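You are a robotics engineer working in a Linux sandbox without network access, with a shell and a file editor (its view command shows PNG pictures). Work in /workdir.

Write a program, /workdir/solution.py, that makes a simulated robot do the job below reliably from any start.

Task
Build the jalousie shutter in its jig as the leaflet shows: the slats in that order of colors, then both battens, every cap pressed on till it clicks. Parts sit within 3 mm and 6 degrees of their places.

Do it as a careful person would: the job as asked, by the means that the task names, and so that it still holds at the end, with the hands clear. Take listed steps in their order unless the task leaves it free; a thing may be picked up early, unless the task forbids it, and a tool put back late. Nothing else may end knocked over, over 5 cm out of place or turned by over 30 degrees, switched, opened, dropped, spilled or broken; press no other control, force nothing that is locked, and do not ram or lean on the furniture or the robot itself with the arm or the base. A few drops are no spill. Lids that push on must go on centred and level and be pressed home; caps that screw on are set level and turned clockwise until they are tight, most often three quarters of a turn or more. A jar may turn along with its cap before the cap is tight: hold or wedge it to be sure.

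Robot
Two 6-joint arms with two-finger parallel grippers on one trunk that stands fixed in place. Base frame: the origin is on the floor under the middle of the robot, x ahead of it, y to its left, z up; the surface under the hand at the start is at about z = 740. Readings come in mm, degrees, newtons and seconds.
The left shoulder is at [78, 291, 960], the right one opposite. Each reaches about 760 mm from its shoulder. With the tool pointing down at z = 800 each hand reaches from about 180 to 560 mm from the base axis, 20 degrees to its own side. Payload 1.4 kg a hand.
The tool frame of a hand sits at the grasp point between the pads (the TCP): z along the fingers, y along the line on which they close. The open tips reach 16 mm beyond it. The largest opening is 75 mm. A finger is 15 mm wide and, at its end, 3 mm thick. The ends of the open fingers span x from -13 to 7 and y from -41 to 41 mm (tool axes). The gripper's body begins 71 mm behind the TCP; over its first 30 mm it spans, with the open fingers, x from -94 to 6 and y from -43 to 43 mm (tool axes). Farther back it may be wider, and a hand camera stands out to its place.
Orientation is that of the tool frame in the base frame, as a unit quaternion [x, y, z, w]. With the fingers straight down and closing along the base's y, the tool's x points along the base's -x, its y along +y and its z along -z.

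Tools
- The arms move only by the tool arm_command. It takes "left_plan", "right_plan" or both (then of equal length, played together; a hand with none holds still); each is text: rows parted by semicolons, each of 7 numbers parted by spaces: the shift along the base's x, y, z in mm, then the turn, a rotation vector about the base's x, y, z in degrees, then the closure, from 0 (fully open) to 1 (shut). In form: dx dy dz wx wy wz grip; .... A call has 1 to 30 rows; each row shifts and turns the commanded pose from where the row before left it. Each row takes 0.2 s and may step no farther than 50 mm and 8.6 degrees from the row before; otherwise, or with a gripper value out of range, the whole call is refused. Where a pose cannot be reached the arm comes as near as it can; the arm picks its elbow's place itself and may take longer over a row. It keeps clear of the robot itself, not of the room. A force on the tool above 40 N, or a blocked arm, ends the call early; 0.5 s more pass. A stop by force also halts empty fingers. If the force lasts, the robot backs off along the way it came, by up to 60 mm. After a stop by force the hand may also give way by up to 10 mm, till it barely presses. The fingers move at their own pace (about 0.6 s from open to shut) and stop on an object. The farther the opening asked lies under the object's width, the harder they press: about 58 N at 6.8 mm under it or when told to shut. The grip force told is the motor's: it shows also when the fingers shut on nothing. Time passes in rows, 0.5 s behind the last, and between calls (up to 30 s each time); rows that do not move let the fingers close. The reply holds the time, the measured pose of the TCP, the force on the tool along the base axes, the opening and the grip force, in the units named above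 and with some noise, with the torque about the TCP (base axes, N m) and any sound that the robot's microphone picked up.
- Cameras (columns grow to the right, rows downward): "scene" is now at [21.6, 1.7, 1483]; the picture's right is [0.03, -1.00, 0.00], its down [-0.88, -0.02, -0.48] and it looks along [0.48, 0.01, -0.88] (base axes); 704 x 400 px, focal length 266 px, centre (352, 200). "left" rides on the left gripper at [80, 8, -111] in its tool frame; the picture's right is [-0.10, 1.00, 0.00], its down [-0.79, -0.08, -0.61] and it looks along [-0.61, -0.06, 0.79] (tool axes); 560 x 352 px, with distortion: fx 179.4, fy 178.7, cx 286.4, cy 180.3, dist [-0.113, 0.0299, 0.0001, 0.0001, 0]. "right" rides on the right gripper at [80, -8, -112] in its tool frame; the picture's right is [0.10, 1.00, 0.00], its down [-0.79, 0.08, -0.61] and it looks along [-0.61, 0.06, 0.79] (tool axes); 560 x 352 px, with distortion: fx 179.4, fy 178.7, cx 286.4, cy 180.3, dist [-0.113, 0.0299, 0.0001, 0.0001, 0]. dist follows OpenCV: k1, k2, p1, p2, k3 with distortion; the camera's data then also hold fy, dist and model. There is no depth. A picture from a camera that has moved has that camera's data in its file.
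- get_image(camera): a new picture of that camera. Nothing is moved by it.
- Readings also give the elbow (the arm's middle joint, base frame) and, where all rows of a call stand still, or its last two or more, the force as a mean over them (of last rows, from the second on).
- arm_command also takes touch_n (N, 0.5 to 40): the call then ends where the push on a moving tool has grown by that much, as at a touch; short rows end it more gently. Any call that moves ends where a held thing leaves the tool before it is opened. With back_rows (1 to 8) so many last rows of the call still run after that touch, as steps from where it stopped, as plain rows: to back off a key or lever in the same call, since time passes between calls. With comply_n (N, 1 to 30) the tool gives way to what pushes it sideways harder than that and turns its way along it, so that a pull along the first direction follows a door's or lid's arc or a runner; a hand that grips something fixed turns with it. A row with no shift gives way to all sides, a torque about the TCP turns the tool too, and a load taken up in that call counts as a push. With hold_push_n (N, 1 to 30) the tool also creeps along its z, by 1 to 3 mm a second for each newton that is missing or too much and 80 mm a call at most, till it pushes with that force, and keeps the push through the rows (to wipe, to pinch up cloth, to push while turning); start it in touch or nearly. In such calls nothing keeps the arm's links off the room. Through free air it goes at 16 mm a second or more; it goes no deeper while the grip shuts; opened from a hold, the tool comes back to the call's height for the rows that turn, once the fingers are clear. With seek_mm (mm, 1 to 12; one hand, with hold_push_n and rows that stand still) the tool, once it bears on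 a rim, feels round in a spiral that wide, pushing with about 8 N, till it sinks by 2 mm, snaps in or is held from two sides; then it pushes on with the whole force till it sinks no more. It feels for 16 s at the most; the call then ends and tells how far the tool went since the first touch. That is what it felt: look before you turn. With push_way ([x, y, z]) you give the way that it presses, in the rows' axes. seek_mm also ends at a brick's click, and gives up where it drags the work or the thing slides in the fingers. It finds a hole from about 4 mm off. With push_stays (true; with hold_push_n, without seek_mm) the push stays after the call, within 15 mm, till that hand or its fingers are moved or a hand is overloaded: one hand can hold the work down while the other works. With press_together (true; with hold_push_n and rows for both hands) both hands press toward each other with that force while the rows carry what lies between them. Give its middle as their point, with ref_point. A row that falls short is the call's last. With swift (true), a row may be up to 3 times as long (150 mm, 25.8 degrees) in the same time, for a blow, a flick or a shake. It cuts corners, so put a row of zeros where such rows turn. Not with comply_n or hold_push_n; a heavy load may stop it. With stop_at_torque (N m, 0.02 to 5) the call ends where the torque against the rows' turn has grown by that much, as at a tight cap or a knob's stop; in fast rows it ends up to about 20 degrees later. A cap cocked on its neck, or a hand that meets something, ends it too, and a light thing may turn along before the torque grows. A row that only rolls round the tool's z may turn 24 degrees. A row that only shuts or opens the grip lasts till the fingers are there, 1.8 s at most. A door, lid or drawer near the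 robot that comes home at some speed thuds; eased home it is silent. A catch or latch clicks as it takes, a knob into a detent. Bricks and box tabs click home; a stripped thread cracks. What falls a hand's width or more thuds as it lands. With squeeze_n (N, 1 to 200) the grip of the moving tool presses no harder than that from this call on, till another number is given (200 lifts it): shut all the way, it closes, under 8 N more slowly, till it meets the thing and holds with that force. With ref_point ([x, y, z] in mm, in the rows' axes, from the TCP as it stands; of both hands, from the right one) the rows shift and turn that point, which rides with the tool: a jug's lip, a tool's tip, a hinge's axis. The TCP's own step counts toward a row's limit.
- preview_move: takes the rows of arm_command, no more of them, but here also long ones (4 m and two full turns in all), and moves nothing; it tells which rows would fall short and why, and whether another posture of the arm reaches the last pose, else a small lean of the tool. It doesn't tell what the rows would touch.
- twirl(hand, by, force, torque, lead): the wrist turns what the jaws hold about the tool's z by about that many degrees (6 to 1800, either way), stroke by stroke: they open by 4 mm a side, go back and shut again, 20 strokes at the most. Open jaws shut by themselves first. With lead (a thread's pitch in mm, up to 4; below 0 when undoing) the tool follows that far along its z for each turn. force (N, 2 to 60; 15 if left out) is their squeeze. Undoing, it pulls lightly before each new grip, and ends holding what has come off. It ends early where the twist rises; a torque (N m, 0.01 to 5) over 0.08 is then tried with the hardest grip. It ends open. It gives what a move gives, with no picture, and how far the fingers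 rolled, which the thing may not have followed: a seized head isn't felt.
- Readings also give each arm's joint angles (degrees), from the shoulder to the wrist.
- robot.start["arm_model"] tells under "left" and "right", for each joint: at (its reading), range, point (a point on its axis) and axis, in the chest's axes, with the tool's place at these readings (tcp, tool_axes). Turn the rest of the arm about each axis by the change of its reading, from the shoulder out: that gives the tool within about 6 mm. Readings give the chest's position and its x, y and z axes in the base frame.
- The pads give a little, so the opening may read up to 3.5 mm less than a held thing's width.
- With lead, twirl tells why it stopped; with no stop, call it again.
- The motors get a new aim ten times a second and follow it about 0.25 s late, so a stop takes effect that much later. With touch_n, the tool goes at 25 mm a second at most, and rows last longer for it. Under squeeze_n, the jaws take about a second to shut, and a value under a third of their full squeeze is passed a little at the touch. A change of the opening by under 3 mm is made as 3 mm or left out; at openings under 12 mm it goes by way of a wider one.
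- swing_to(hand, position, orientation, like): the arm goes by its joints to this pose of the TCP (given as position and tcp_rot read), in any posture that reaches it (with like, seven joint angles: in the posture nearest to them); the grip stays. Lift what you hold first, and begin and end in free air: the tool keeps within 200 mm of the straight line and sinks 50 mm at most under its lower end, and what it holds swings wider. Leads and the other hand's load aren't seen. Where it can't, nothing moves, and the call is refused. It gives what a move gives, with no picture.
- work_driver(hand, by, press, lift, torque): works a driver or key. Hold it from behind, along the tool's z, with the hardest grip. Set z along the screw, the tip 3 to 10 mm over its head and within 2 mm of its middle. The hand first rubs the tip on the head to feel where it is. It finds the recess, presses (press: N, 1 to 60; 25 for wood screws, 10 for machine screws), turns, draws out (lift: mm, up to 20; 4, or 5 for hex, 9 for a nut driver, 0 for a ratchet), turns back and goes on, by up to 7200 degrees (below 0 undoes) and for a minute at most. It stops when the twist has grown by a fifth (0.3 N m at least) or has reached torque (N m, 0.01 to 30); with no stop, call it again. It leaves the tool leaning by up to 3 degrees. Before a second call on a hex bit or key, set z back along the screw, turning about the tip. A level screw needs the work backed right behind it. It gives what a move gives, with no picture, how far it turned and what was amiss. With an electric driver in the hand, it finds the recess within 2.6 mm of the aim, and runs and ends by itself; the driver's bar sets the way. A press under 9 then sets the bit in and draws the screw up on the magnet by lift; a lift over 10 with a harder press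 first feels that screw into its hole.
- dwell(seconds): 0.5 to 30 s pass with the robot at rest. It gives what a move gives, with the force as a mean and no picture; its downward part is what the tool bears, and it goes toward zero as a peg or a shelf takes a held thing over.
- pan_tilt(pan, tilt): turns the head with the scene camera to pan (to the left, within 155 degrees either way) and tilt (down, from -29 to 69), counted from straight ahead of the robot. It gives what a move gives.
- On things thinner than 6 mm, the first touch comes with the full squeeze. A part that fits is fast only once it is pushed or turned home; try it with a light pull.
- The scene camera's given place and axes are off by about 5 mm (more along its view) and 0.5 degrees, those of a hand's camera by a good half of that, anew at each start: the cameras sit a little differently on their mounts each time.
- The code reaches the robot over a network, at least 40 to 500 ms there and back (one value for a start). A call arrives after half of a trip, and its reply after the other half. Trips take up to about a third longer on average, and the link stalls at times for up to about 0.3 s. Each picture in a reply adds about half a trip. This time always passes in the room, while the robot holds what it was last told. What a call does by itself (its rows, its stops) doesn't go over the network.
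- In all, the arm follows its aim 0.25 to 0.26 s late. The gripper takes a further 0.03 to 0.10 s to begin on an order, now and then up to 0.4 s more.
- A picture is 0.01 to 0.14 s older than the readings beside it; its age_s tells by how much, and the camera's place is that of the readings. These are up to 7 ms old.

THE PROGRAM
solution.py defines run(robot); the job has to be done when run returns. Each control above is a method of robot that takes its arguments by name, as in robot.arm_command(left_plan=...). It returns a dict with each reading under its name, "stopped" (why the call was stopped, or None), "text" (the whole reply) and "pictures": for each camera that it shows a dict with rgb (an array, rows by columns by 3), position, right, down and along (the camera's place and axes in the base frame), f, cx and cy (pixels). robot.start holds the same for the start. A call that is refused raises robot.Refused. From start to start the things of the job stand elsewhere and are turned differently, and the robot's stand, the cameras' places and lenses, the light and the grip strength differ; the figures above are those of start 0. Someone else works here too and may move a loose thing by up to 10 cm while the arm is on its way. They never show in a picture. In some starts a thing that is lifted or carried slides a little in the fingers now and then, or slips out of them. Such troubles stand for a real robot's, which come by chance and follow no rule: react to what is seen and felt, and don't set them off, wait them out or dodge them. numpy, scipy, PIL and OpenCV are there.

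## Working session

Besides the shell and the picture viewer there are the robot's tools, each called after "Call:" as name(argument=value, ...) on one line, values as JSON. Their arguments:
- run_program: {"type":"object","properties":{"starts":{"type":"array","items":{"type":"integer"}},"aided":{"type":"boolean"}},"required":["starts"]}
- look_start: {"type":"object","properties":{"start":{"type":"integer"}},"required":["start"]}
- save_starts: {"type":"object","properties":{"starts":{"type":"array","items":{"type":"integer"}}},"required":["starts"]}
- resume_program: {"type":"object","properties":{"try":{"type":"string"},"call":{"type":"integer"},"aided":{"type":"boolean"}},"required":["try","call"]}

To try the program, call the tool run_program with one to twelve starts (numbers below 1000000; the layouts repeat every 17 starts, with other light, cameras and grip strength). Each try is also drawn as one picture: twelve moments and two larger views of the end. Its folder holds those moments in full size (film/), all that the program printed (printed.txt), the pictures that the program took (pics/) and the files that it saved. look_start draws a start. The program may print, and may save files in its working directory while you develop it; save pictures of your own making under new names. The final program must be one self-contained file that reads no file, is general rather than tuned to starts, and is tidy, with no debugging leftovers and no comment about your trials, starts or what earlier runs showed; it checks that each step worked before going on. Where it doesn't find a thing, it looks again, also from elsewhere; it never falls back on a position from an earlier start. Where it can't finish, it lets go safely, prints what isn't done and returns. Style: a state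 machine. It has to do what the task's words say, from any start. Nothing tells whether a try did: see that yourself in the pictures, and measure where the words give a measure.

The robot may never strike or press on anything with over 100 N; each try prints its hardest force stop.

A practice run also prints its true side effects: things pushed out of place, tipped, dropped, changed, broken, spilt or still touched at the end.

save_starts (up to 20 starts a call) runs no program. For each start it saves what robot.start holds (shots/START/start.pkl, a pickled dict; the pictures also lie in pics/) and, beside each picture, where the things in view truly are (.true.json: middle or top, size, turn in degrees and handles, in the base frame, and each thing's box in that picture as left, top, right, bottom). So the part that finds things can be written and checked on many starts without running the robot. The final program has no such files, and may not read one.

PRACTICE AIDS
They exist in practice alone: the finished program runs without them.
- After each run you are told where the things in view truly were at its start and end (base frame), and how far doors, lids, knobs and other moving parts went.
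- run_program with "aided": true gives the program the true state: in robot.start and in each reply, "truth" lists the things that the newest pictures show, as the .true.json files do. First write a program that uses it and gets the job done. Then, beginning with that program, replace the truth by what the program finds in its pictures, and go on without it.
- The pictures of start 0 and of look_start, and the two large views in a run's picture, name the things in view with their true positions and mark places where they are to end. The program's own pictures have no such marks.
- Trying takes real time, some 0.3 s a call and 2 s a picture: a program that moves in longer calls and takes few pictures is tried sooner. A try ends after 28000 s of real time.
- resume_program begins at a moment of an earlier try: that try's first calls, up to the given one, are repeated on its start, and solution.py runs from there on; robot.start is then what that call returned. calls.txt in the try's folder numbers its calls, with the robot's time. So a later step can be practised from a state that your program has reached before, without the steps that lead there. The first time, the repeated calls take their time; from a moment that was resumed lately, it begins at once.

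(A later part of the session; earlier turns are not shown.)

```bash
cd /workdir/runs/004_start0; ls . pics film; cut -c1-700 printed.txt | head -120; head -20 calls.txt
```

```text
.:
calls.txt
film
film.png
log.pkl
pics
printed.txt
solution.py

film:
00_0s.png
01_6s.png
02_11s.png
03_11s.png
04_17s.png
05_22s.png
06_29s.png
07_33s.png
08_39s.png
09_39s.png
10_46s.png
11_50s.png

pics:
000_left.json
000_left.png
000_right.json
000_right.png
000_scene.json
000_scene.png
002_left.json
002_left.png
009_left.json
009_left.png
011_left.json
011_left.png
013_left.json
013_left.png
016_left.json
016_left.png
018_left.json
018_left.png
020_left.json
020_left.png
023_left.json
023_left.png
025_left.json
025_left.png
027_left.json
027_left.png
030_left.json
030_left.png
032_left.json
032_left.png
035_left.json
035_left.png
037_left.json
037_left.png
038_scene.json
038_scene.png
040_right.json
040_right.png
042_right.json
042_right.png
045_right.json
045_right.png
047_right.json
047_right.png
049_right.json
049_right.png
052_right.json
052_right.png
054_right.json
054_right.png
056_right.json
056_right.png
/workdir/runs/004_start0 ['.link', 'solution.py', 'printed.txt', 'pics'] ['Refused', 'start']
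[{'name': 'blue slat', 'centre': [510.0, 336.0, 771.0], 'size': [7.0, 150.0, 46.0], 'yaw': -79.0, 'tilt': 0, 'foot_top_z': [748.0, 794.0]}, {'name': 'yellow slat', 'centre': [481.0, 493.0, 771.0], 'size': [7.0, 150.0, 46.0], 'yaw': -79.0, 'tilt': 0, 'foot_top_z': [748.0, 794.0]}, {'name': 'red slat', 'centre': [503.0, 375.0, 771.0], 'size': [7.0, 150.0, 46.0], 'yaw': -79.0, 'tilt': 0, 'foot_top_z': [748.0, 794.0]}, {'name': 'yellow slat', 'centre': [518.0, 297.0, 771.0], 'size': [7.0, 150.0, 46.0], 'yaw': -79.0, 'tilt': 0, 'foot_top_z': [748.0, 794.0]}, {'name': 'blue slat', 'centre': [488.0, 454.0, 771.0], 'size': [7.0, 150.0, 46.0], 'yaw': -79.0, 'tilt': 0, 'foot_top_z': [748.0, 794.0]}, {
>> arm_command {'left_plan': '16.950 -12.217 -20.767 0.000 0.057 0.076 0.000;16.950 -12.217 -20.767 0.000 0.05'} real 0.8 []
  want [400, 80, 900] got [396.9, 83.3, 901.6] [ 0.2  0.2 -0.3] None [-6.9, 4.7, -1.1] 1.9
t: 1.9
left_position: [396.9, 83.3, 901.6]
left_tcp_rot: [0.003, 1.0, 0.002, -0.002]
left_force: [-6.9, 4.7, -1.1]
left_ft_torque: [0.12, 0.09, -0.08]
left_grip_width: 75.0
left_grip_force: 0.1
left_joint angles: [29.7, 39.5, 0.0, 69.2, 71.5, 90.1, 29.4]
left_elbow: [223.0, 207.0, 1164.0]
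right_position: [274.8, -437.4, 973.0]
right_tcp_rot: [0.004, 1.0, -0.003, -0.004]
right_force: [0.5, -0.7, -0.6]
right_ft_torque: [0.04, -0.04, -0.01]
right_grip_width: 75.0
right_grip_force: 0.1
right_joint angles: [-27.7, 4.8, 0.0, 101.3, 74.1, 90.6, -27.2]
right_elbow: [97.1, -320.1, 1223.0]
left joints allow a turn about the tool's z of: [150.0, -90.0]
chest position: [-0.0, 0.1, 960.1]
chest axes: [[1.0, 0.0, 0.0], [0.0, 1.0, 0.0], [0.0, 0.0, 1.0]]
head pan, tilt: [1.5, 61.4]
dict_keys(['stopped', 'text', 't', 'left_position', 'left_tcp_rot', 'left_force', 'left_ft_torque', 'left_grip_width', 'left_grip_force', 'left_joint angles', 'left_elbow', 'right_position', 'right_tcp_rot', 'right_force', 'right_ft_torque', 'right_grip_width', 'right_grip_force', 'right_joint angles', 'right_elbow', "left joints allow a turn about the tool's z of", 'chest position', 'chest axes', 'head pan, tilt', 'truth', 'pictures'])
>> get_image {'camera': 'left'} real 0.5 ['left']
taken
dict_keys(['stopped', 'text', 'taken', 'truth', 'pictures'])
>> arm_command {'left_plan': '0 0 0 0 0 0 0'} real 0.5 []
[397.6, 82.8, 901.5]
>> arm_command {'left_plan': '0 0 0 0 0 0 0'} real 0.4 []
[397.7, 82.7, 901.5]
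>> dwell {'seconds': 1} real 0.7 []
t: 5.8
left_position: [397.7, 82.6, 901.5]
left_tcp_rot: [0.003, 1.0, 0.001, 0.0]
left_force: [-6.0, 4.7, -0.3]
left_mean force: [-6.43, 4.5, -0.81]
left_ft_torque: [0.05, 0.05, -0.08]
left_grip_width: 75.0
left_grip_force: 0.0
left_joint angles: [29.7, 39.6, 0.0, 69.0, 71.4, 90.1, 29.4]
left_elbow: [224.1, 207.1, 1163.1]
right_position: [274.8, -437.4, 973.0]
right_tcp_rot: [0.004, 1.0, -0.003, -0.004]
right_force: [-0.4, 0.5, -0.5]
right_mean force: [0.03, -0.5, -0.23]
right_ft_torque: [0.0, -0.01, -0.01]
right_grip_width: 75.0
right_grip_force: 0.0
right_joint angles: [-27.7, 4.8, 0.0, 101.3, 74.1, 90.6, -27.2]
right_elbow: [97.1, -320.1, 1223.0]
chest position: [-0.0, 0.1, 960.1]
chest axes: [[1.0, 0.0, 0.0], [0.0, 1.0, 0.0], [0.0, 0.0, 1.0]]
head pan, tilt: [1.5, 61.4]
>> preview_move {'left_plan': '400 0 0 0 0 0 0;-400 0 0 40 0 0 0'} real 0.3 []
left hand would fall short: row 1, 2 (row 1: joint 4 at its end (1 is at the shoulder); short by 335.0 mm and 0.0 degrees; no clear posture reaches the last pose from here; it does with the tool turned by [-11.0, -8.0, -7.0] degrees about the base axes)
dict_keys(['stopped', 'text', 'left hand would fall short', 'truth', 'pictures'])
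>> arm_command {'left_plan': '25.575 -0.650 -12.875 -0.029 0.000 0.086 0.000;25.575 -0.650 -12.875 -0.029 0.00'} real 0.7 []
  want [500, 80, 850] got [490.6, 75.5, 855.4] [-0.7 -1.7  0.8] None [-4.8, 2.0, -1.0] 7.6
>> get_image {'camera': 'left'} real 0.5 ['left']
>> arm_command {'left_plan': '23.133 1.500 -8.467 0.229 0.573 -0.267 0.000;23.133 1.500 -8.467 0.229 0.573 -0.'} real 0.5 []
  want [560, 80, 830] got [495.6, 74.6, 855.3] [-1.1 -2.7  0.8] None [-6.0, 2.1, 0.7] 8.8
>> get_image {'camera': 'left'} real 0.5 ['left']
>> arm_command {'left_plan': '16.467 -18.200 -8.433 0.382 0.917 -0.267 0.000;16.467 -18.200 -8.433 0.382 0.917'} real 0.5 []
  want [545, 20, 830] got [495.8, 74.2, 854.4] [-1.1 -2.7  0.8] None [-4.9, 2.1, 0.5] 10.2
>> get_image {'camera': 'left'} real 0.5 ['left']
>> arm_command {'left_plan': '16.400 25.267 -8.133 0.382 0.917 -0.267 0.000;16.400 25.267 -8.133 0.382 0.917 -'} real 0.5 []
  want [545, 150, 830] got [503.0, 92.3, 849.4] [-0.9 -2.2  0.9] None [-0.8, 1.2, 1.4] 11.5
>> get_image {'camera': 'left'} real 0.5 ['left']
>> arm_command {'left_plan': '19.400 -2.460 4.120 0.233 -6.564 -0.121 0.000;19.400 -2.460 4.120 0.233 -6.564 -'} real 0.8 []
  want [600, 80, 870] got [584.0, 84.5, 860.5] [ 0.9  4.6 -0.2] None [9.3, -5.1, 0.4] 13.6
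>> get_image {'camera': 'left'} real 0.7 ['left']
>> arm_command {'left_plan': '12.000 -28.167 13.167 -0.304 -3.207 0.052 0.000;12.000 -28.167 13.167 -0.304 -3.'} real 0.6 []
  want [620, 0, 900] got [618.5, 20.9, 895.9] [-0.4 -0.2 -0.9] None [-5.1, 2.9, 1.6] 15.3
>> get_image {'camera': 'left'} real 0.5 ['left']
>> arm_command {'left_plan': '-15.389 6.567 0.456 0.093 6.693 0.065 0.000;-15.389 6.567 0.456 0.093 6.693 0.06'} real 0.5 []
  want [480, 80, 900] got [613.5, 24.4, 893.4] [ -0.  -59.   -0.7] None [-3.4, 1.8, -1.4] 16.7
>> get_image {'camera': 'left'} real 0.6 ['left']
>> arm_command {'left_plan': '-14.188 6.950 -5.425 4.788 4.642 1.785 0.000;-14.188 6.950 -5.425 4.788 4.642 1.'} real 0.5 []
  want [500, 80, 850] got [609.8, 26.0, 895.6] [-37.9 -36.7 -14. ] None [-3.5, 2.0, 1.5] 18.1
>> get_image {'camera': 'left'} real 0.5 ['left']
>> arm_command {'left_plan': '-10.817 30.750 0.367 -0.049 3.211 0.049 0.000;-10.817 30.750 0.367 -0.049 3.211 '} real 1.4 []
  want [480, 395, 900] got [486.2, 399.2, 897.2] [ 0.9 -0.9  1. ] None [-8.9, -2.2, -1.5] 21.5
>> get_image {'camera': 'left'} real 0.5 ['left']
>> arm_command {'left_plan': '-3.100 -2.100 -33.600 -0.458 0.458 -0.516 0.000;-3.100 -2.100 -33.600 -0.458 0.4'} real 0.6 []
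  want [480, 395, 830] got [467.3, 395.0, 833.0] [-0.1  2.9 -0.2] None [-1.3, 0.3, 1.5] 23.0
>> get_image {'camera': 'left'} real 0.5 ['left']
>> arm_command {'left_plan': '-13.460 0.000 -0.600 0.010 -6.573 0.051 0.000;-13.460 0.000 -0.600 0.010 -6.573 '} real 0.8 []
  want [400, 395, 830] got [394.6, 392.0, 821.9] [-0.2  1.8  0.2] None [3.8, 2.0, -1.3] 25.1
>> get_image {'camera': 'left'} real 0.6 ['left']
>> arm_command {'left_plan': '6.569 0.231 0.623 1.522 1.799 -6.038 0.000;6.569 0.231 0.623 1.522 1.799 -6.038 '} real 1.5 []
  want [480, 395, 830] got [495.3, 394.6, 835.2] [-3.6 -1.8  0.6] None [-8.2, -0.4, 0.0] 28.9
>> get_image {'camera': 'left'} real 0.7 ['left']
>> arm_command {'left_plan': '-16.275 0.450 13.733 0.145 0.331 6.618 0.000;-16.275 0.450 13.733 0.145 0.331 6.'} real 1.4 []
  want [300, 400, 1000] got [300.8, 402.9, 996.4] [-1.6  0.  -2.9] None [3.7, 0.5, 0.8] 32.4
>> get_image {'camera': 'left'} real 0.5 ['left']
>> get_image {'camera': 'scene'} real 0.5 ['scene']
>> arm_command {'right_plan': '19.467 26.378 -8.122 0.038 -0.051 0.051 0.000;19.467 26.378 -8.122 0.038 -0.051 '} real 1.1 []
  want [450, -200, 900] got [453.2, -199.0, 900.1] [ 0.5 -0.8  0.9] None [-7.7, -1.8, -1.6] 35.6
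>> get_image {'camera': 'right'} real 0.5 ['right']
>> arm_command {'right_plan': '6.700 4.750 -27.525 -0.115 0.201 -0.229 0.000;6.700 4.750 -27.525 -0.115 0.201 -'} real 0.7 []
  want [480, -180, 790] got [472.1, -181.3, 793.2] [-0.3  1.6 -0.3] None [-7.6, -1.6, 1.5] 37.5
>> get_image {'camera': 'right'} real 0.5 ['right']
>> arm_command {'right_plan': '-8.025 -25.675 -0.800 0.086 -0.401 0.086 0.000;-8.025 -25.675 -0.800 0.086 -0.40'} real 0.7 []
  want [440, -284, 790] got [440.8, -282.8, 786.9] [-0.2  0.6 -1.8] None [8.1, 0.4, -2.2] 39.4
>> get_image {'camera': 'right'} real 0.5 ['right']
>> arm_command {'right_plan': '-0.800 -1.200 -26.900 0.229 -0.573 1.833 0.000'} real 0.5 []
  want [440, -284, 760] got [440.7, -284.4, 764.9] [-0.1 -0.5  0.6] None [-0.4, 0.0, 3.4] 40.7
>> get_image {'camera': 'right'} real 0.4 ['right']
>> arm_command {'right_plan': '-0.175 0.100 33.775 0.029 0.115 -0.143 0.000;-0.175 0.100 33.775 0.029 0.115 -0.'} real 0.7 []
  want [440, -284, 900] got [450.9, -284.9, 892.1] [ 0.  -2.4  0.7] None [1.0, -0.4, -2.3] 42.6
>> get_image {'camera': 'right'} real 0.5 ['right']
>> arm_command {'right_plan': '4.092 23.742 -3.508 -0.140 0.167 6.608 0.000;4.092 23.742 -3.508 -0.140 0.167 6.'} real 1.1 []
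  want [500, 0, 850] got [479.3, -77.6, 864.3] [ -0.1   0.1 -23.5] None [-1.7, -0.8, 0.2] 45.5
>> get_image {'camera': 'right'} real 0.7 ['right']
>> arm_command {'right_plan': '16.425 26.900 -8.575 0.019 -0.022 5.885 0.000;16.425 26.900 -8.575 0.019 -0.022 '} real 0.4 []
  want [545, 30, 830] got [477.3, -77.3, 865.0] [ -0.1   0.2 -22.3] None [2.7, 1.0, 1.1] 46.8
>> get_image {'camera': 'right'} real 0.4 ['right']
1 1.9 s arm_command
2 2.1 s get_image
3 3.1 s arm_command
4 4.1 s arm_command
5 5.8 s dwell
6 6.0 s preview_move
7 7.6 s arm_command
8 7.8 s get_image
9 8.8 s arm_command
10 9.1 s get_image
11 10.2 s arm_command
12 10.4 s get_image
13 11.5 s arm_command
14 11.7 s get_image
15 13.6 s arm_command
16 13.9 s get_image
17 15.3 s arm_command
18 15.6 s get_image
19 16.7 s arm_command
20 17.0 s get_image
```

View /workdir/runs/004_start0/film.png

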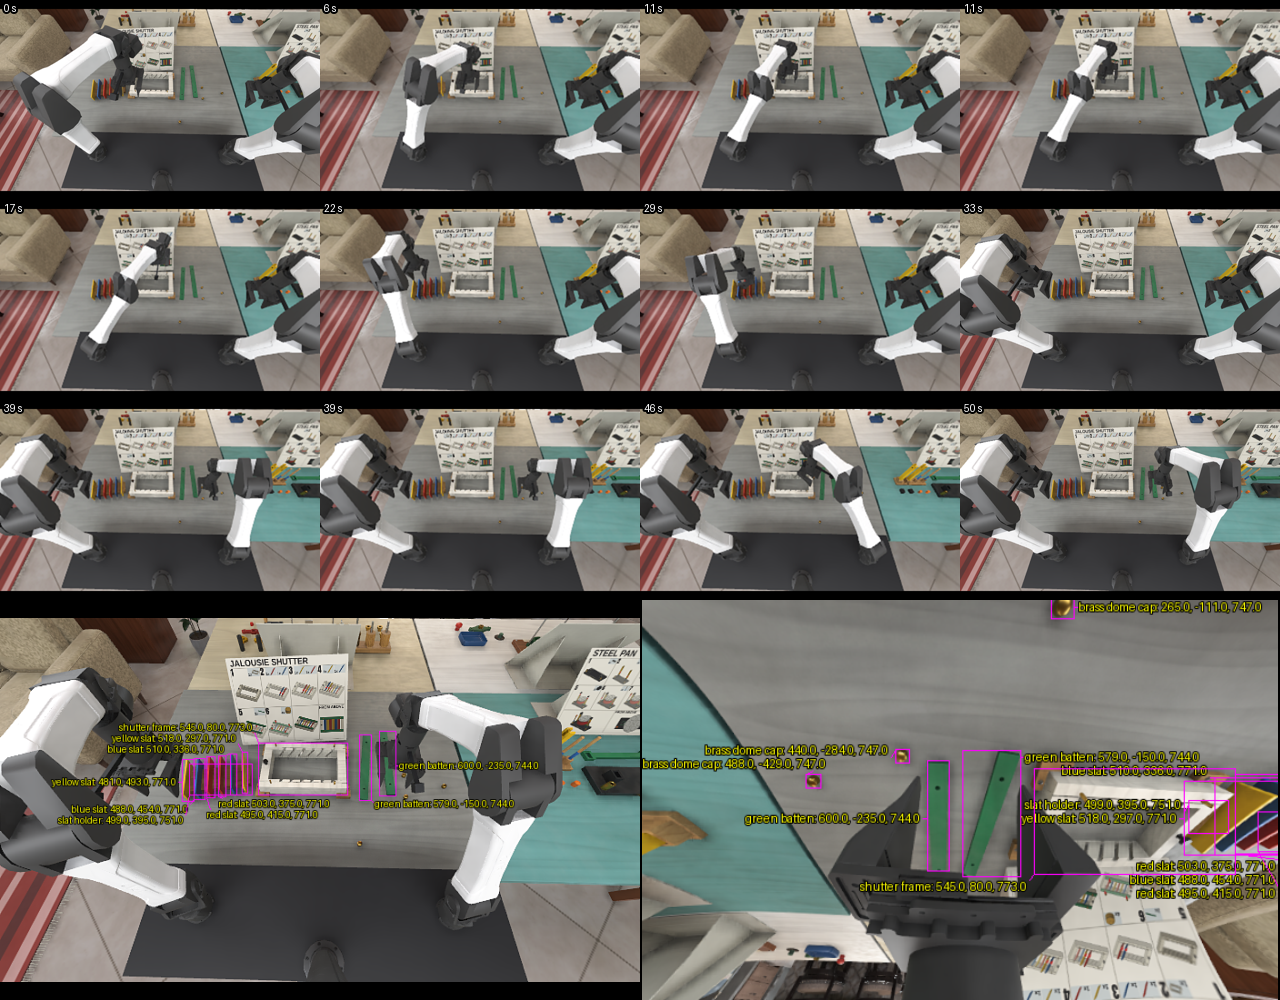

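```bash
cd /workdir; cat > mont.py <<'EOF'
import sys
from PIL import Image, ImageDraw
def mont(files,out='tmp/z.png',cols=3,scale=1,rot=True,crop=None):
    ims=[]
    for f in files:
        im=Image.open(f).convert('RGB')
        if rot and 'scene' not in f: im=im.rotate(180)
        if crop: im=im.crop(crop)
        im=im.resize((int(im.width*scale),int(im.height*scale)),Image.BICUBIC)
        ImageDraw.Draw(im).text((3,3),f.split('/')[-1],fill=(255,255,0))
        ims.append(im)
    w=max(i.width for i in ims);h=max(i.height for i in ims)
    W=Image.new('RGB',(w*cols,h*((len(ims)+cols-1)//cols)))
    for i,im in enumerate(ims): W.paste(im,((i%cols)*w,(i//cols)*h))
    W.save(out)
if __name__=='__main__':
    mont(sys.argv[3:],cols=int(sys.argv[1]),scale=float(sys.argv[2]))
EOF
cd runs/004_start0/pics; P=$PWD; cd /workdir; python3 mont.py 2 1.6 $P/{002_left,009_left,018_left,020_left,030_left,032_left,042_right,047_right}.png
```

```text
(no output)
```

View /workdir/tmp/z.png

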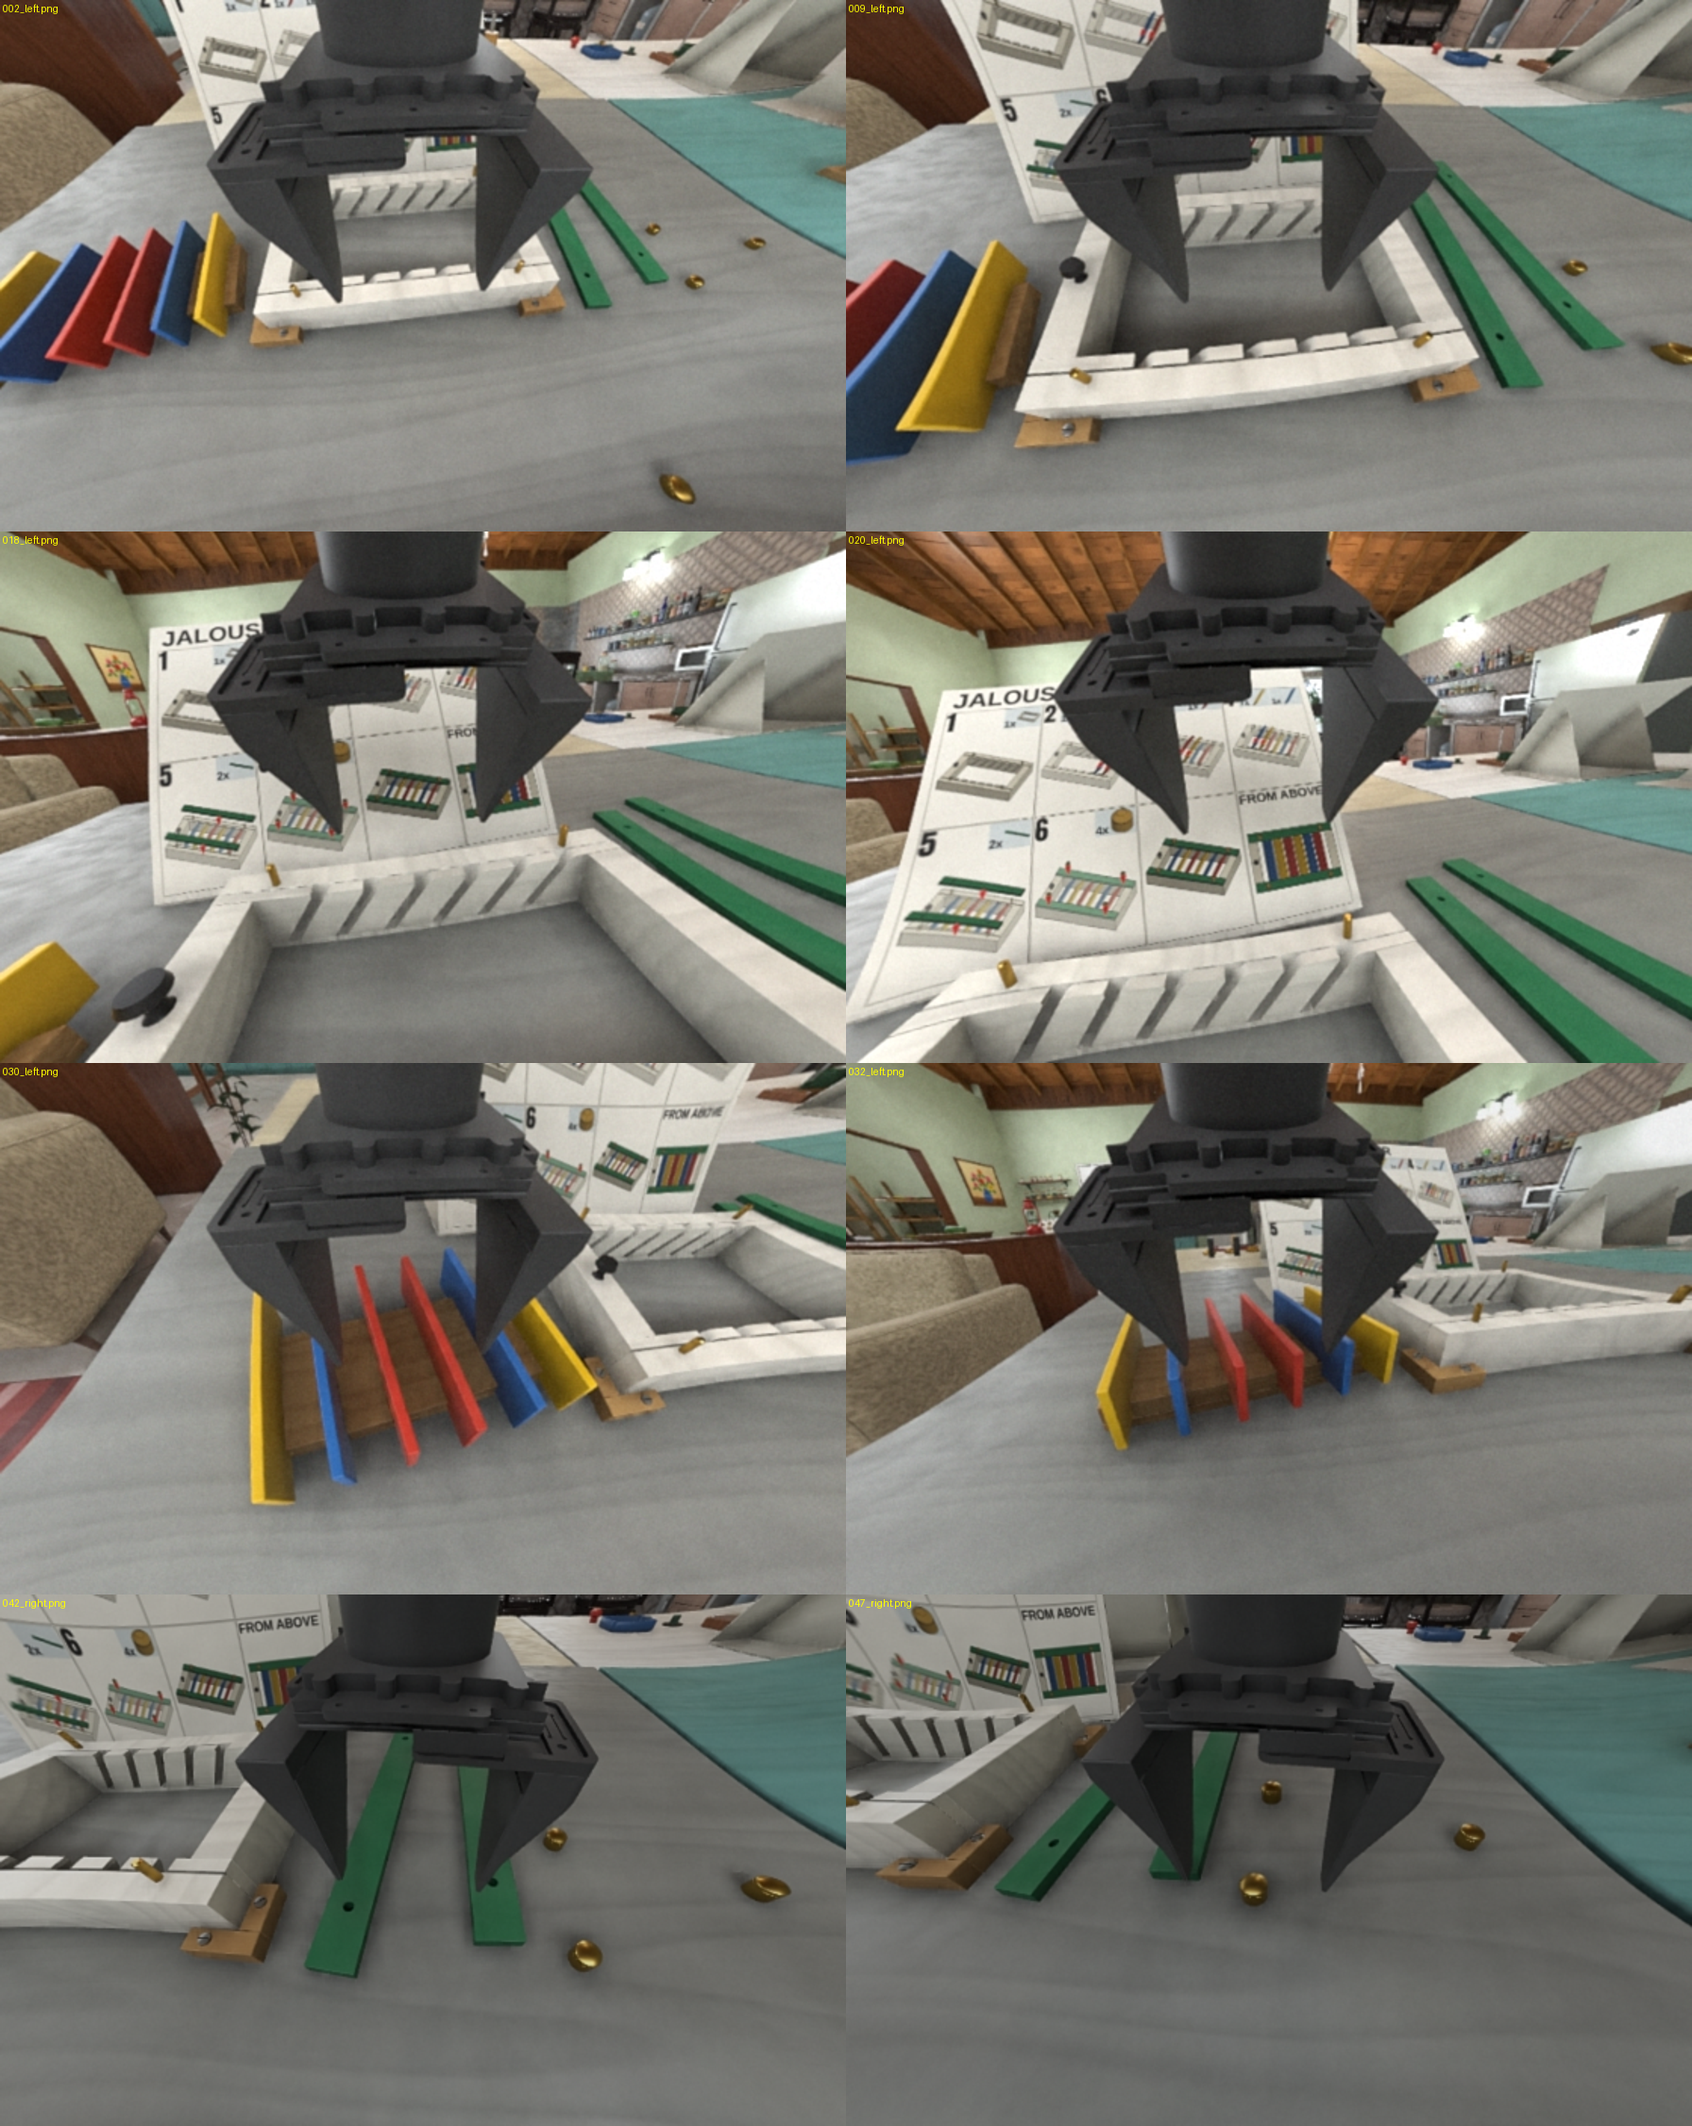

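```bash
cd /workdir; mkdir -p src; cat > kin0.py <<'EOF'
import numpy as np, pickle
from scipy.spatial.transform import Rotation as Rot
def rv(w): return Rot.from_rotvec(w).as_matrix()
class Chain:
    def __init__(s,m,chest=(0,0,960)):
        idx=[0,1,3,4,5,6]
        s.q0=np.radians(np.array(m['at'])[idx]); s.lim=np.radians(np.array(m['range'])[idx])
        s.pt=np.array(m['point'])[idx]+chest; ax=np.array(m['axis'])[idx]; s.ax=ax/np.linalg.norm(ax,axis=1)[:,None]
        s.p0=np.array(m['tcp'])+chest; u,_,v=np.linalg.svd(np.array(m['tool_axes']).T); s.R0=u@v
    def fk(s,q,full=False):
        R=np.eye(3);t=np.zeros(3);P=[];A=[]
        for i in range(6):
            P.append(R@s.pt[i]+t);A.append(R@s.ax[i])
            Ri=rv(s.ax[i]*(q[i]-s.q0[i]))
            t=t+R@(s.pt[i]-Ri@s.pt[i]);R=R@Ri
        p=R@s.p0+t;Rt=R@s.R0
        if full: return p,Rt,np.array(P),np.array(A)
        return p,Rt
    def jac(s,q):
        p,R,P,A=s.fk(q,True)
        return p,R,np.vstack([np.cross(A,p-P).T,A.T])
    def ik(s,p,R,q=None,it=60):
        q=np.radians([0,40,70,50,90,0.]) if q is None else q.copy()
        W=np.array([1,1,1,200,200,200.])
        for _ in range(it):
            pp,RR,J=s.jac(q)
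            e=np.r_[p-pp,Rot.from_matrix(R@RR.T).as_rotvec()]*W
            if np.linalg.norm(e)<.05:break
            J=J*W[:,None]
            dq=np.linalg.solve(J.T@J+np.eye(6)*50,J.T@e)
            dq*=min(1,.4/np.abs(dq).max())
            q=np.clip(q+dq,s.lim[:,0],s.lim[:,1])
        return q,np.linalg.norm(e)
EOF
python3 -c "
from kin0 import *
d=pickle.load(open('shots/0/start.pkl','rb'))
L=pickle.load(open('runs/004_start0/log.pkl','rb'))
for h in ['left','right']:
    c=Chain(d['arm_model'][h])
    for n,kw,r in L:
        if h+'_plan' in kw and n=='arm_command':
            q=np.radians(np.array(r[h+'_joint angles'])[[0,1,3,4,5,6]])
            p,R=c.fk(q)
            print(h,np.degrees(q).round(1),r[h+'_position'],(p-r[h+'_position']).round(1),np.degrees(Rot.from_matrix(R@Rot.from_quat(r[h+'_tcp_rot']).as_matrix().T).as_rotvec()).round(2),r['stopped'], [l for l in r['text'].split('\n') if 'short' in l or 'allow' in l])
    print(c.fk(np.radians([0,0,90,0,90,0]),True))
"
```

```text
left [29.7 39.5 69.2 71.5 90.1 29.4] [396.9, 83.3, 901.6] [0.  0.  0.2] [-0.05 -0.1   0.05] None ["left joints allow a turn about the tool's z of: [150.0, -90.0]"]
left [29.7 39.6 69.1 71.4 90.1 29.4] [397.6, 82.8, 901.5] [-0.   0.1 -0.1] [0.02 0.04 0.05] None ["left joints allow a turn about the tool's z of: [150.0, -90.0]"]
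left [29.7 39.6 69.  71.4 90.1 29.4] [397.7, 82.7, 901.5] [ 0.3 -0.   0.3] [-0.03 -0.05  0.05] None ["left joints allow a turn about the tool's z of: [150.0, -90.0]"]
left [25.3 71.2 20.7 86.2 90.1 26.1] [490.6, 75.5, 855.4] [-0.1 -0.1  0.1] [-0.05 -0.04  0.01] None ['left hand out of reach, approached as far as the arm can: row 4 (row 4: joint 4 at its end (1 is at the shoulder); short by 19.0 mm and 0.0 degrees)', "left joints allow a turn about the tool's z of: [0.0, -90.0]"]
left [25.2 72.4 18.3 86.4 90.1 25.9] [495.6, 74.6, 855.3] [-0.3 -0.3 -0.5] [-0.02  0.09 -0.09] None ['left hand out of reach, approached as far as the arm can: row 1 (row 1: joint 4 at its end (1 is at the shoulder); short by 23.0 mm and 1.0 degrees)', "left joints allow a turn about the tool's z of: [0.0, -90.0]"]
left [25.2 72.6 18.  86.4 90.1 25.9] [495.8, 74.2, 854.4] [ 0.  -0.2 -0.1] [-0.06 -0.   -0.09] None ['left hand out of reach, approached as far as the arm can: row 1 (row 1: joint 4 at its end (1 is at the shoulder); short by 25.0 mm and 1.0 degrees)', "left joints allow a turn about the tool's z of: [0.0, -90.0]"]
left [23.  73.1 18.3 86.2 90.  23.9] [503.0, 92.3, 849.4] [ 0.   0.3 -0.4] [-0.04 -0.02 -0.01] None ['left hand out of reach, approached as far as the arm can: row 1 (row 1: joint 4 at its end (1 is at the shoulder); short by 11.0 mm and 1.0 degrees)', "left joints allow a turn about the tool's z of: [10.0, -90.0]"]
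left [ 24.5  56.   51.3  44.8 102.8  20.9] [584.0, 84.5, 860.5] [0.3 0.2 0.5] [ 0.02 -0.09  0.08] None ["left joints allow a turn about the tool's z of: [140.0, -100.0]"]
left [ 29.8  70.5  19.   53.7 107.9  23. ] [618.5, 20.9, 895.9] [-0.5 -0.4 -0.1] [-0.03 -0.12 -0.07] None ['left hand out of reach, approached as far as the arm can: row 3 (row 3: the arm is stretched; short by 31.0 mm and 3.0 degrees)', "left joints allow a turn about the tool's z of: [0.0, -10.0]"]
left [ 29.7  70.4  19.1  55.2 108.   23.2] [613.5, 24.4, 893.4] [0.1 0.1 0.1] [-0.11 -0.08 -0.03] None ['left hand out of reach, approached as far as the arm can: row 1 (row 1: the arm is stretched; short by 13.0 mm and 5.0 degrees)', "left joints allow a turn about the tool's z of: [0.0, -90.0]"]
left [ 29.8  71.2  16.6  57.7 108.4  23.5] [609.8, 26.0, 895.6] [0.5 0.2 0.4] [-0.01 -0.02  0.07] None ['left hand out of reach, approached as far as the arm can: row 1 (row 1: the arm is stretched; short by 13.0 mm and 6.0 degrees)', "left joints allow a turn about the tool's z of: [0.0, -10.0]"]
left [-11.7  50.6  50.7  77.5  90.7 -10.7] [486.2, 399.2, 897.2] [ 0.4 -0.4  0.2] [ 0.   -0.13 -0.02] None ["left joints allow a turn about the tool's z of: [110.0, -130.0]"]
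left [-11.7  51.6  64.4  66.9  90.5 -11.9] [467.3, 395.0, 833.0] [ 0.   0.2 -0.2] [0.01 0.07 0.03] None ["left joints allow a turn about the tool's z of: [100.0, -130.0]"]
left [-17.4  13.5 130.1   9.3  81.8 -15.2] [394.6, 392.0, 821.9] [ 0.   0.  -0.1] [-0.01  0.01 -0.01] None ["left joints allow a turn about the tool's z of: [100.0, -140.0]"]
left [ -8.   43.1  78.   57.7  86.2 -87.5] [495.3, 394.6, 835.2] [ 0.1 -0.1 -0.4] [-0.02  0.07 -0.08] None ["left joints allow a turn about the tool's z of: [20.0, -210.0]"]
left [-20.3   7.2  93.3  80.2  88.5 -23.2] [300.8, 402.9, 996.4] [-0.1  0.  -0.3] [-0.05  0.09 -0.02] None ["left joints allow a turn about the tool's z of: [100.0, -150.0]"]
(array([ 565.28847013,  300.04787104, 1239.90974815]), array([[ 1.73095625e-05, -3.59669339e-05,  9.99999999e-01],
       [-8.54841677e-05,  9.99999996e-01,  3.59684134e-05],
       [-9.99999996e-01, -8.54847902e-05,  1.73064878e-05]]), array([[  60.        ,  300.        ,  919.1       ],
       [  79.99446339,  299.96213623,  960.        ],
       [  79.961842  ,  299.94883419, 1223.99905068],
       [ 325.00769807,  300.04589691, 1283.99095848],
       [ 398.97098344,  300.06152863, 1323.44386931],
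       [ 434.31027563,  300.08467558, 1283.97902557]]), array([[ 0.00000000e+00,  0.00000000e+00, -1.00000000e+00],
       [-8.07448528e-05,  9.99999997e-01,  0.00000000e+00],
       [-8.07448528e-05,  9.99999997e-01, -8.04893531e-18],
       [-8.07448528e-05,  9.99999997e-01,  1.16012991e-17],
       [-6.79370825e-05, -4.63443816e-05,  9.99999997e-01],
       [-1.00000000e+00, -1.63095906e-05, -1.77581510e-05]]))
right [13.  41.1 66.7 71.3 89.8 12.1] [453.2, -199.0, 900.1] [ 0.2 -0.2  0.2] [-0.06 -0.04 -0.02] None ["right joints allow a turn about the tool's z of: [100.0, -130.0]"]
right [14.5 55.7 65.8 60.2 89.9 14.9] [472.1, -181.3, 793.2] [ 0.1 -0.1 -0.2] [ 0.01  0.06 -0.06] None ["right joints allow a turn about the tool's z of: [100.0, -140.0]"]
right [ 2.2 44.8 87.5 48.3 90.1  4. ] [440.8, -282.8, 786.9] [0.1 0.2 0.1] [0.1  0.01 0.03] None ["right joints allow a turn about the tool's z of: [120.0, -120.0]"]
right [ 2.2 46.3 90.3 42.9 90.1  1.6] [440.7, -284.4, 764.9] [-0.  -0.1  0. ] [ 0.03 -0.05  0.02] None ["right joints allow a turn about the tool's z of: [120.0, -120.0]"]
right [ 2.1 36.2 76.5 64.9 90.1  1.4] [450.9, -284.9, 892.1] [ 0.1 -0.  -0.2] [-0.02 -0.    0.  ] None ["right joints allow a turn about the tool's z of: [120.0, -120.0]"]
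right [ 30.3  69.1  23.2  87.8  90.  -26.3] [479.3, -77.6, 864.3] [-0.2 -0.1 -0.2] [ 0.01 -0.02  0.13] None ['right hand out of reach, approached as far as the arm can: row 9 (row 9: joint 4 at its end (1 is at the shoulder); short by 10.0 mm and 2.0 degrees)', "right joints allow a turn about the tool's z of: [0.0, -90.0]"]
right [ 30.5  67.9  25.4  86.9  90.  -27.2] [477.3, -77.3, 865.0] [ 0.2 -0.1 -0. ] [ 0.01 -0.03 -0.05] None ['right hand out of reach, approached as far as the arm can: row 1 (row 1: joint 4 at its end (1 is at the shoulder); short by 29.0 mm and 5.0 degrees)', "right joints allow a turn about the tool's z of: [0.0, -90.0]"]
right [14.7 30.9 84.9 65.9 90.3 12.7] [398.7, -201.9, 895.2] [-0.2 -0.2 -0.2] [-0.12  0.09 -0.06] None ["right joints allow a turn about the tool's z of: [100.0, -140.0]"]
(array([ 565.30003379, -300.0369799 , 1240.10348022]), array([[ 7.94629544e-05,  3.16941608e-05,  9.99999996e-01],
       [ 4.59998894e-05,  9.99999998e-01, -3.16978161e-05],
       [-9.99999996e-01,  4.60024081e-05,  7.94614963e-05]]), array([[  60.        , -300.        ,  919.1       ],
       [  79.99449784, -299.99249772,  960.        ],
       [  79.95825271, -299.98879512, 1224.01137982],
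       [ 324.97252701, -299.96276294, 1284.03566417],
       [ 398.94202579, -300.01040201, 1323.51098533],
       [ 434.2749703 , -300.04694424, 1284.04870337]]), array([[ 0.00000000e+00,  0.00000000e+00,  1.00000000e+00],
       [ 6.74231374e-05,  9.99999998e-01,  0.00000000e+00],
       [ 6.74231374e-05,  9.99999998e-01,  1.16468144e-17],
       [ 6.74231374e-05,  9.99999998e-01,  1.12751470e-17],
       [ 1.16000894e-04, -7.82114414e-09, -9.99999993e-01],
       [ 9.99999994e-01, -1.23198623e-05,  1.09400972e-04]]))
```

```bash
cd /workdir; cat > zoom.py <<'EOF'
import sys
from PIL import Image, ImageDraw
def zoom(f,box,s,out='tmp/z.png',rot=True,grid=10):
    im=Image.open(f).convert('RGB') if isinstance(f,str) else Image.fromarray(f)
    if rot: im=im.rotate(180)
    im=im.crop(box); im=im.resize((im.width*s,im.height*s),Image.BICUBIC)
    d=ImageDraw.Draw(im)
    if grid:
        for x in range((box[0]+grid-1)//grid*grid,box[2],grid):
            d.line([((x-box[0]+.5)*s,0),((x-box[0]+.5)*s,6)],fill=(255,0,255))
            if x%(2*grid)==0:d.text(((x-box[0])*s,7),str(x),fill=(255,0,255))
        for y in range((box[1]+grid-1)//grid*grid,box[3],grid):
            d.line([(0,(y-box[1]+.5)*s),(6,(y-box[1]+.5)*s)],fill=(255,0,255))
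            if y%(2*grid)==0:d.text((7,(y-box[1])*s),str(y),fill=(255,0,255))
    if out: im.save(out)
    return im
EOF
python3 -c "
from zoom import *
a=zoom('runs/004_start0/pics/020_left.png',(40,230,400,352),5,None)
b=zoom('runs/004_start0/pics/009_left.png',(90,190,450,310),5,None)
c=zoom('runs/004_start0/pics/018_left.png',(60,180,420,352),5,None)
W=Image.new('RGB',(1800,2070));W.paste(a,(0,0));W.paste(b,(0,610));W.paste(c,(0,1210));W.save('tmp/z.png')"
```

```text
(no output)
```

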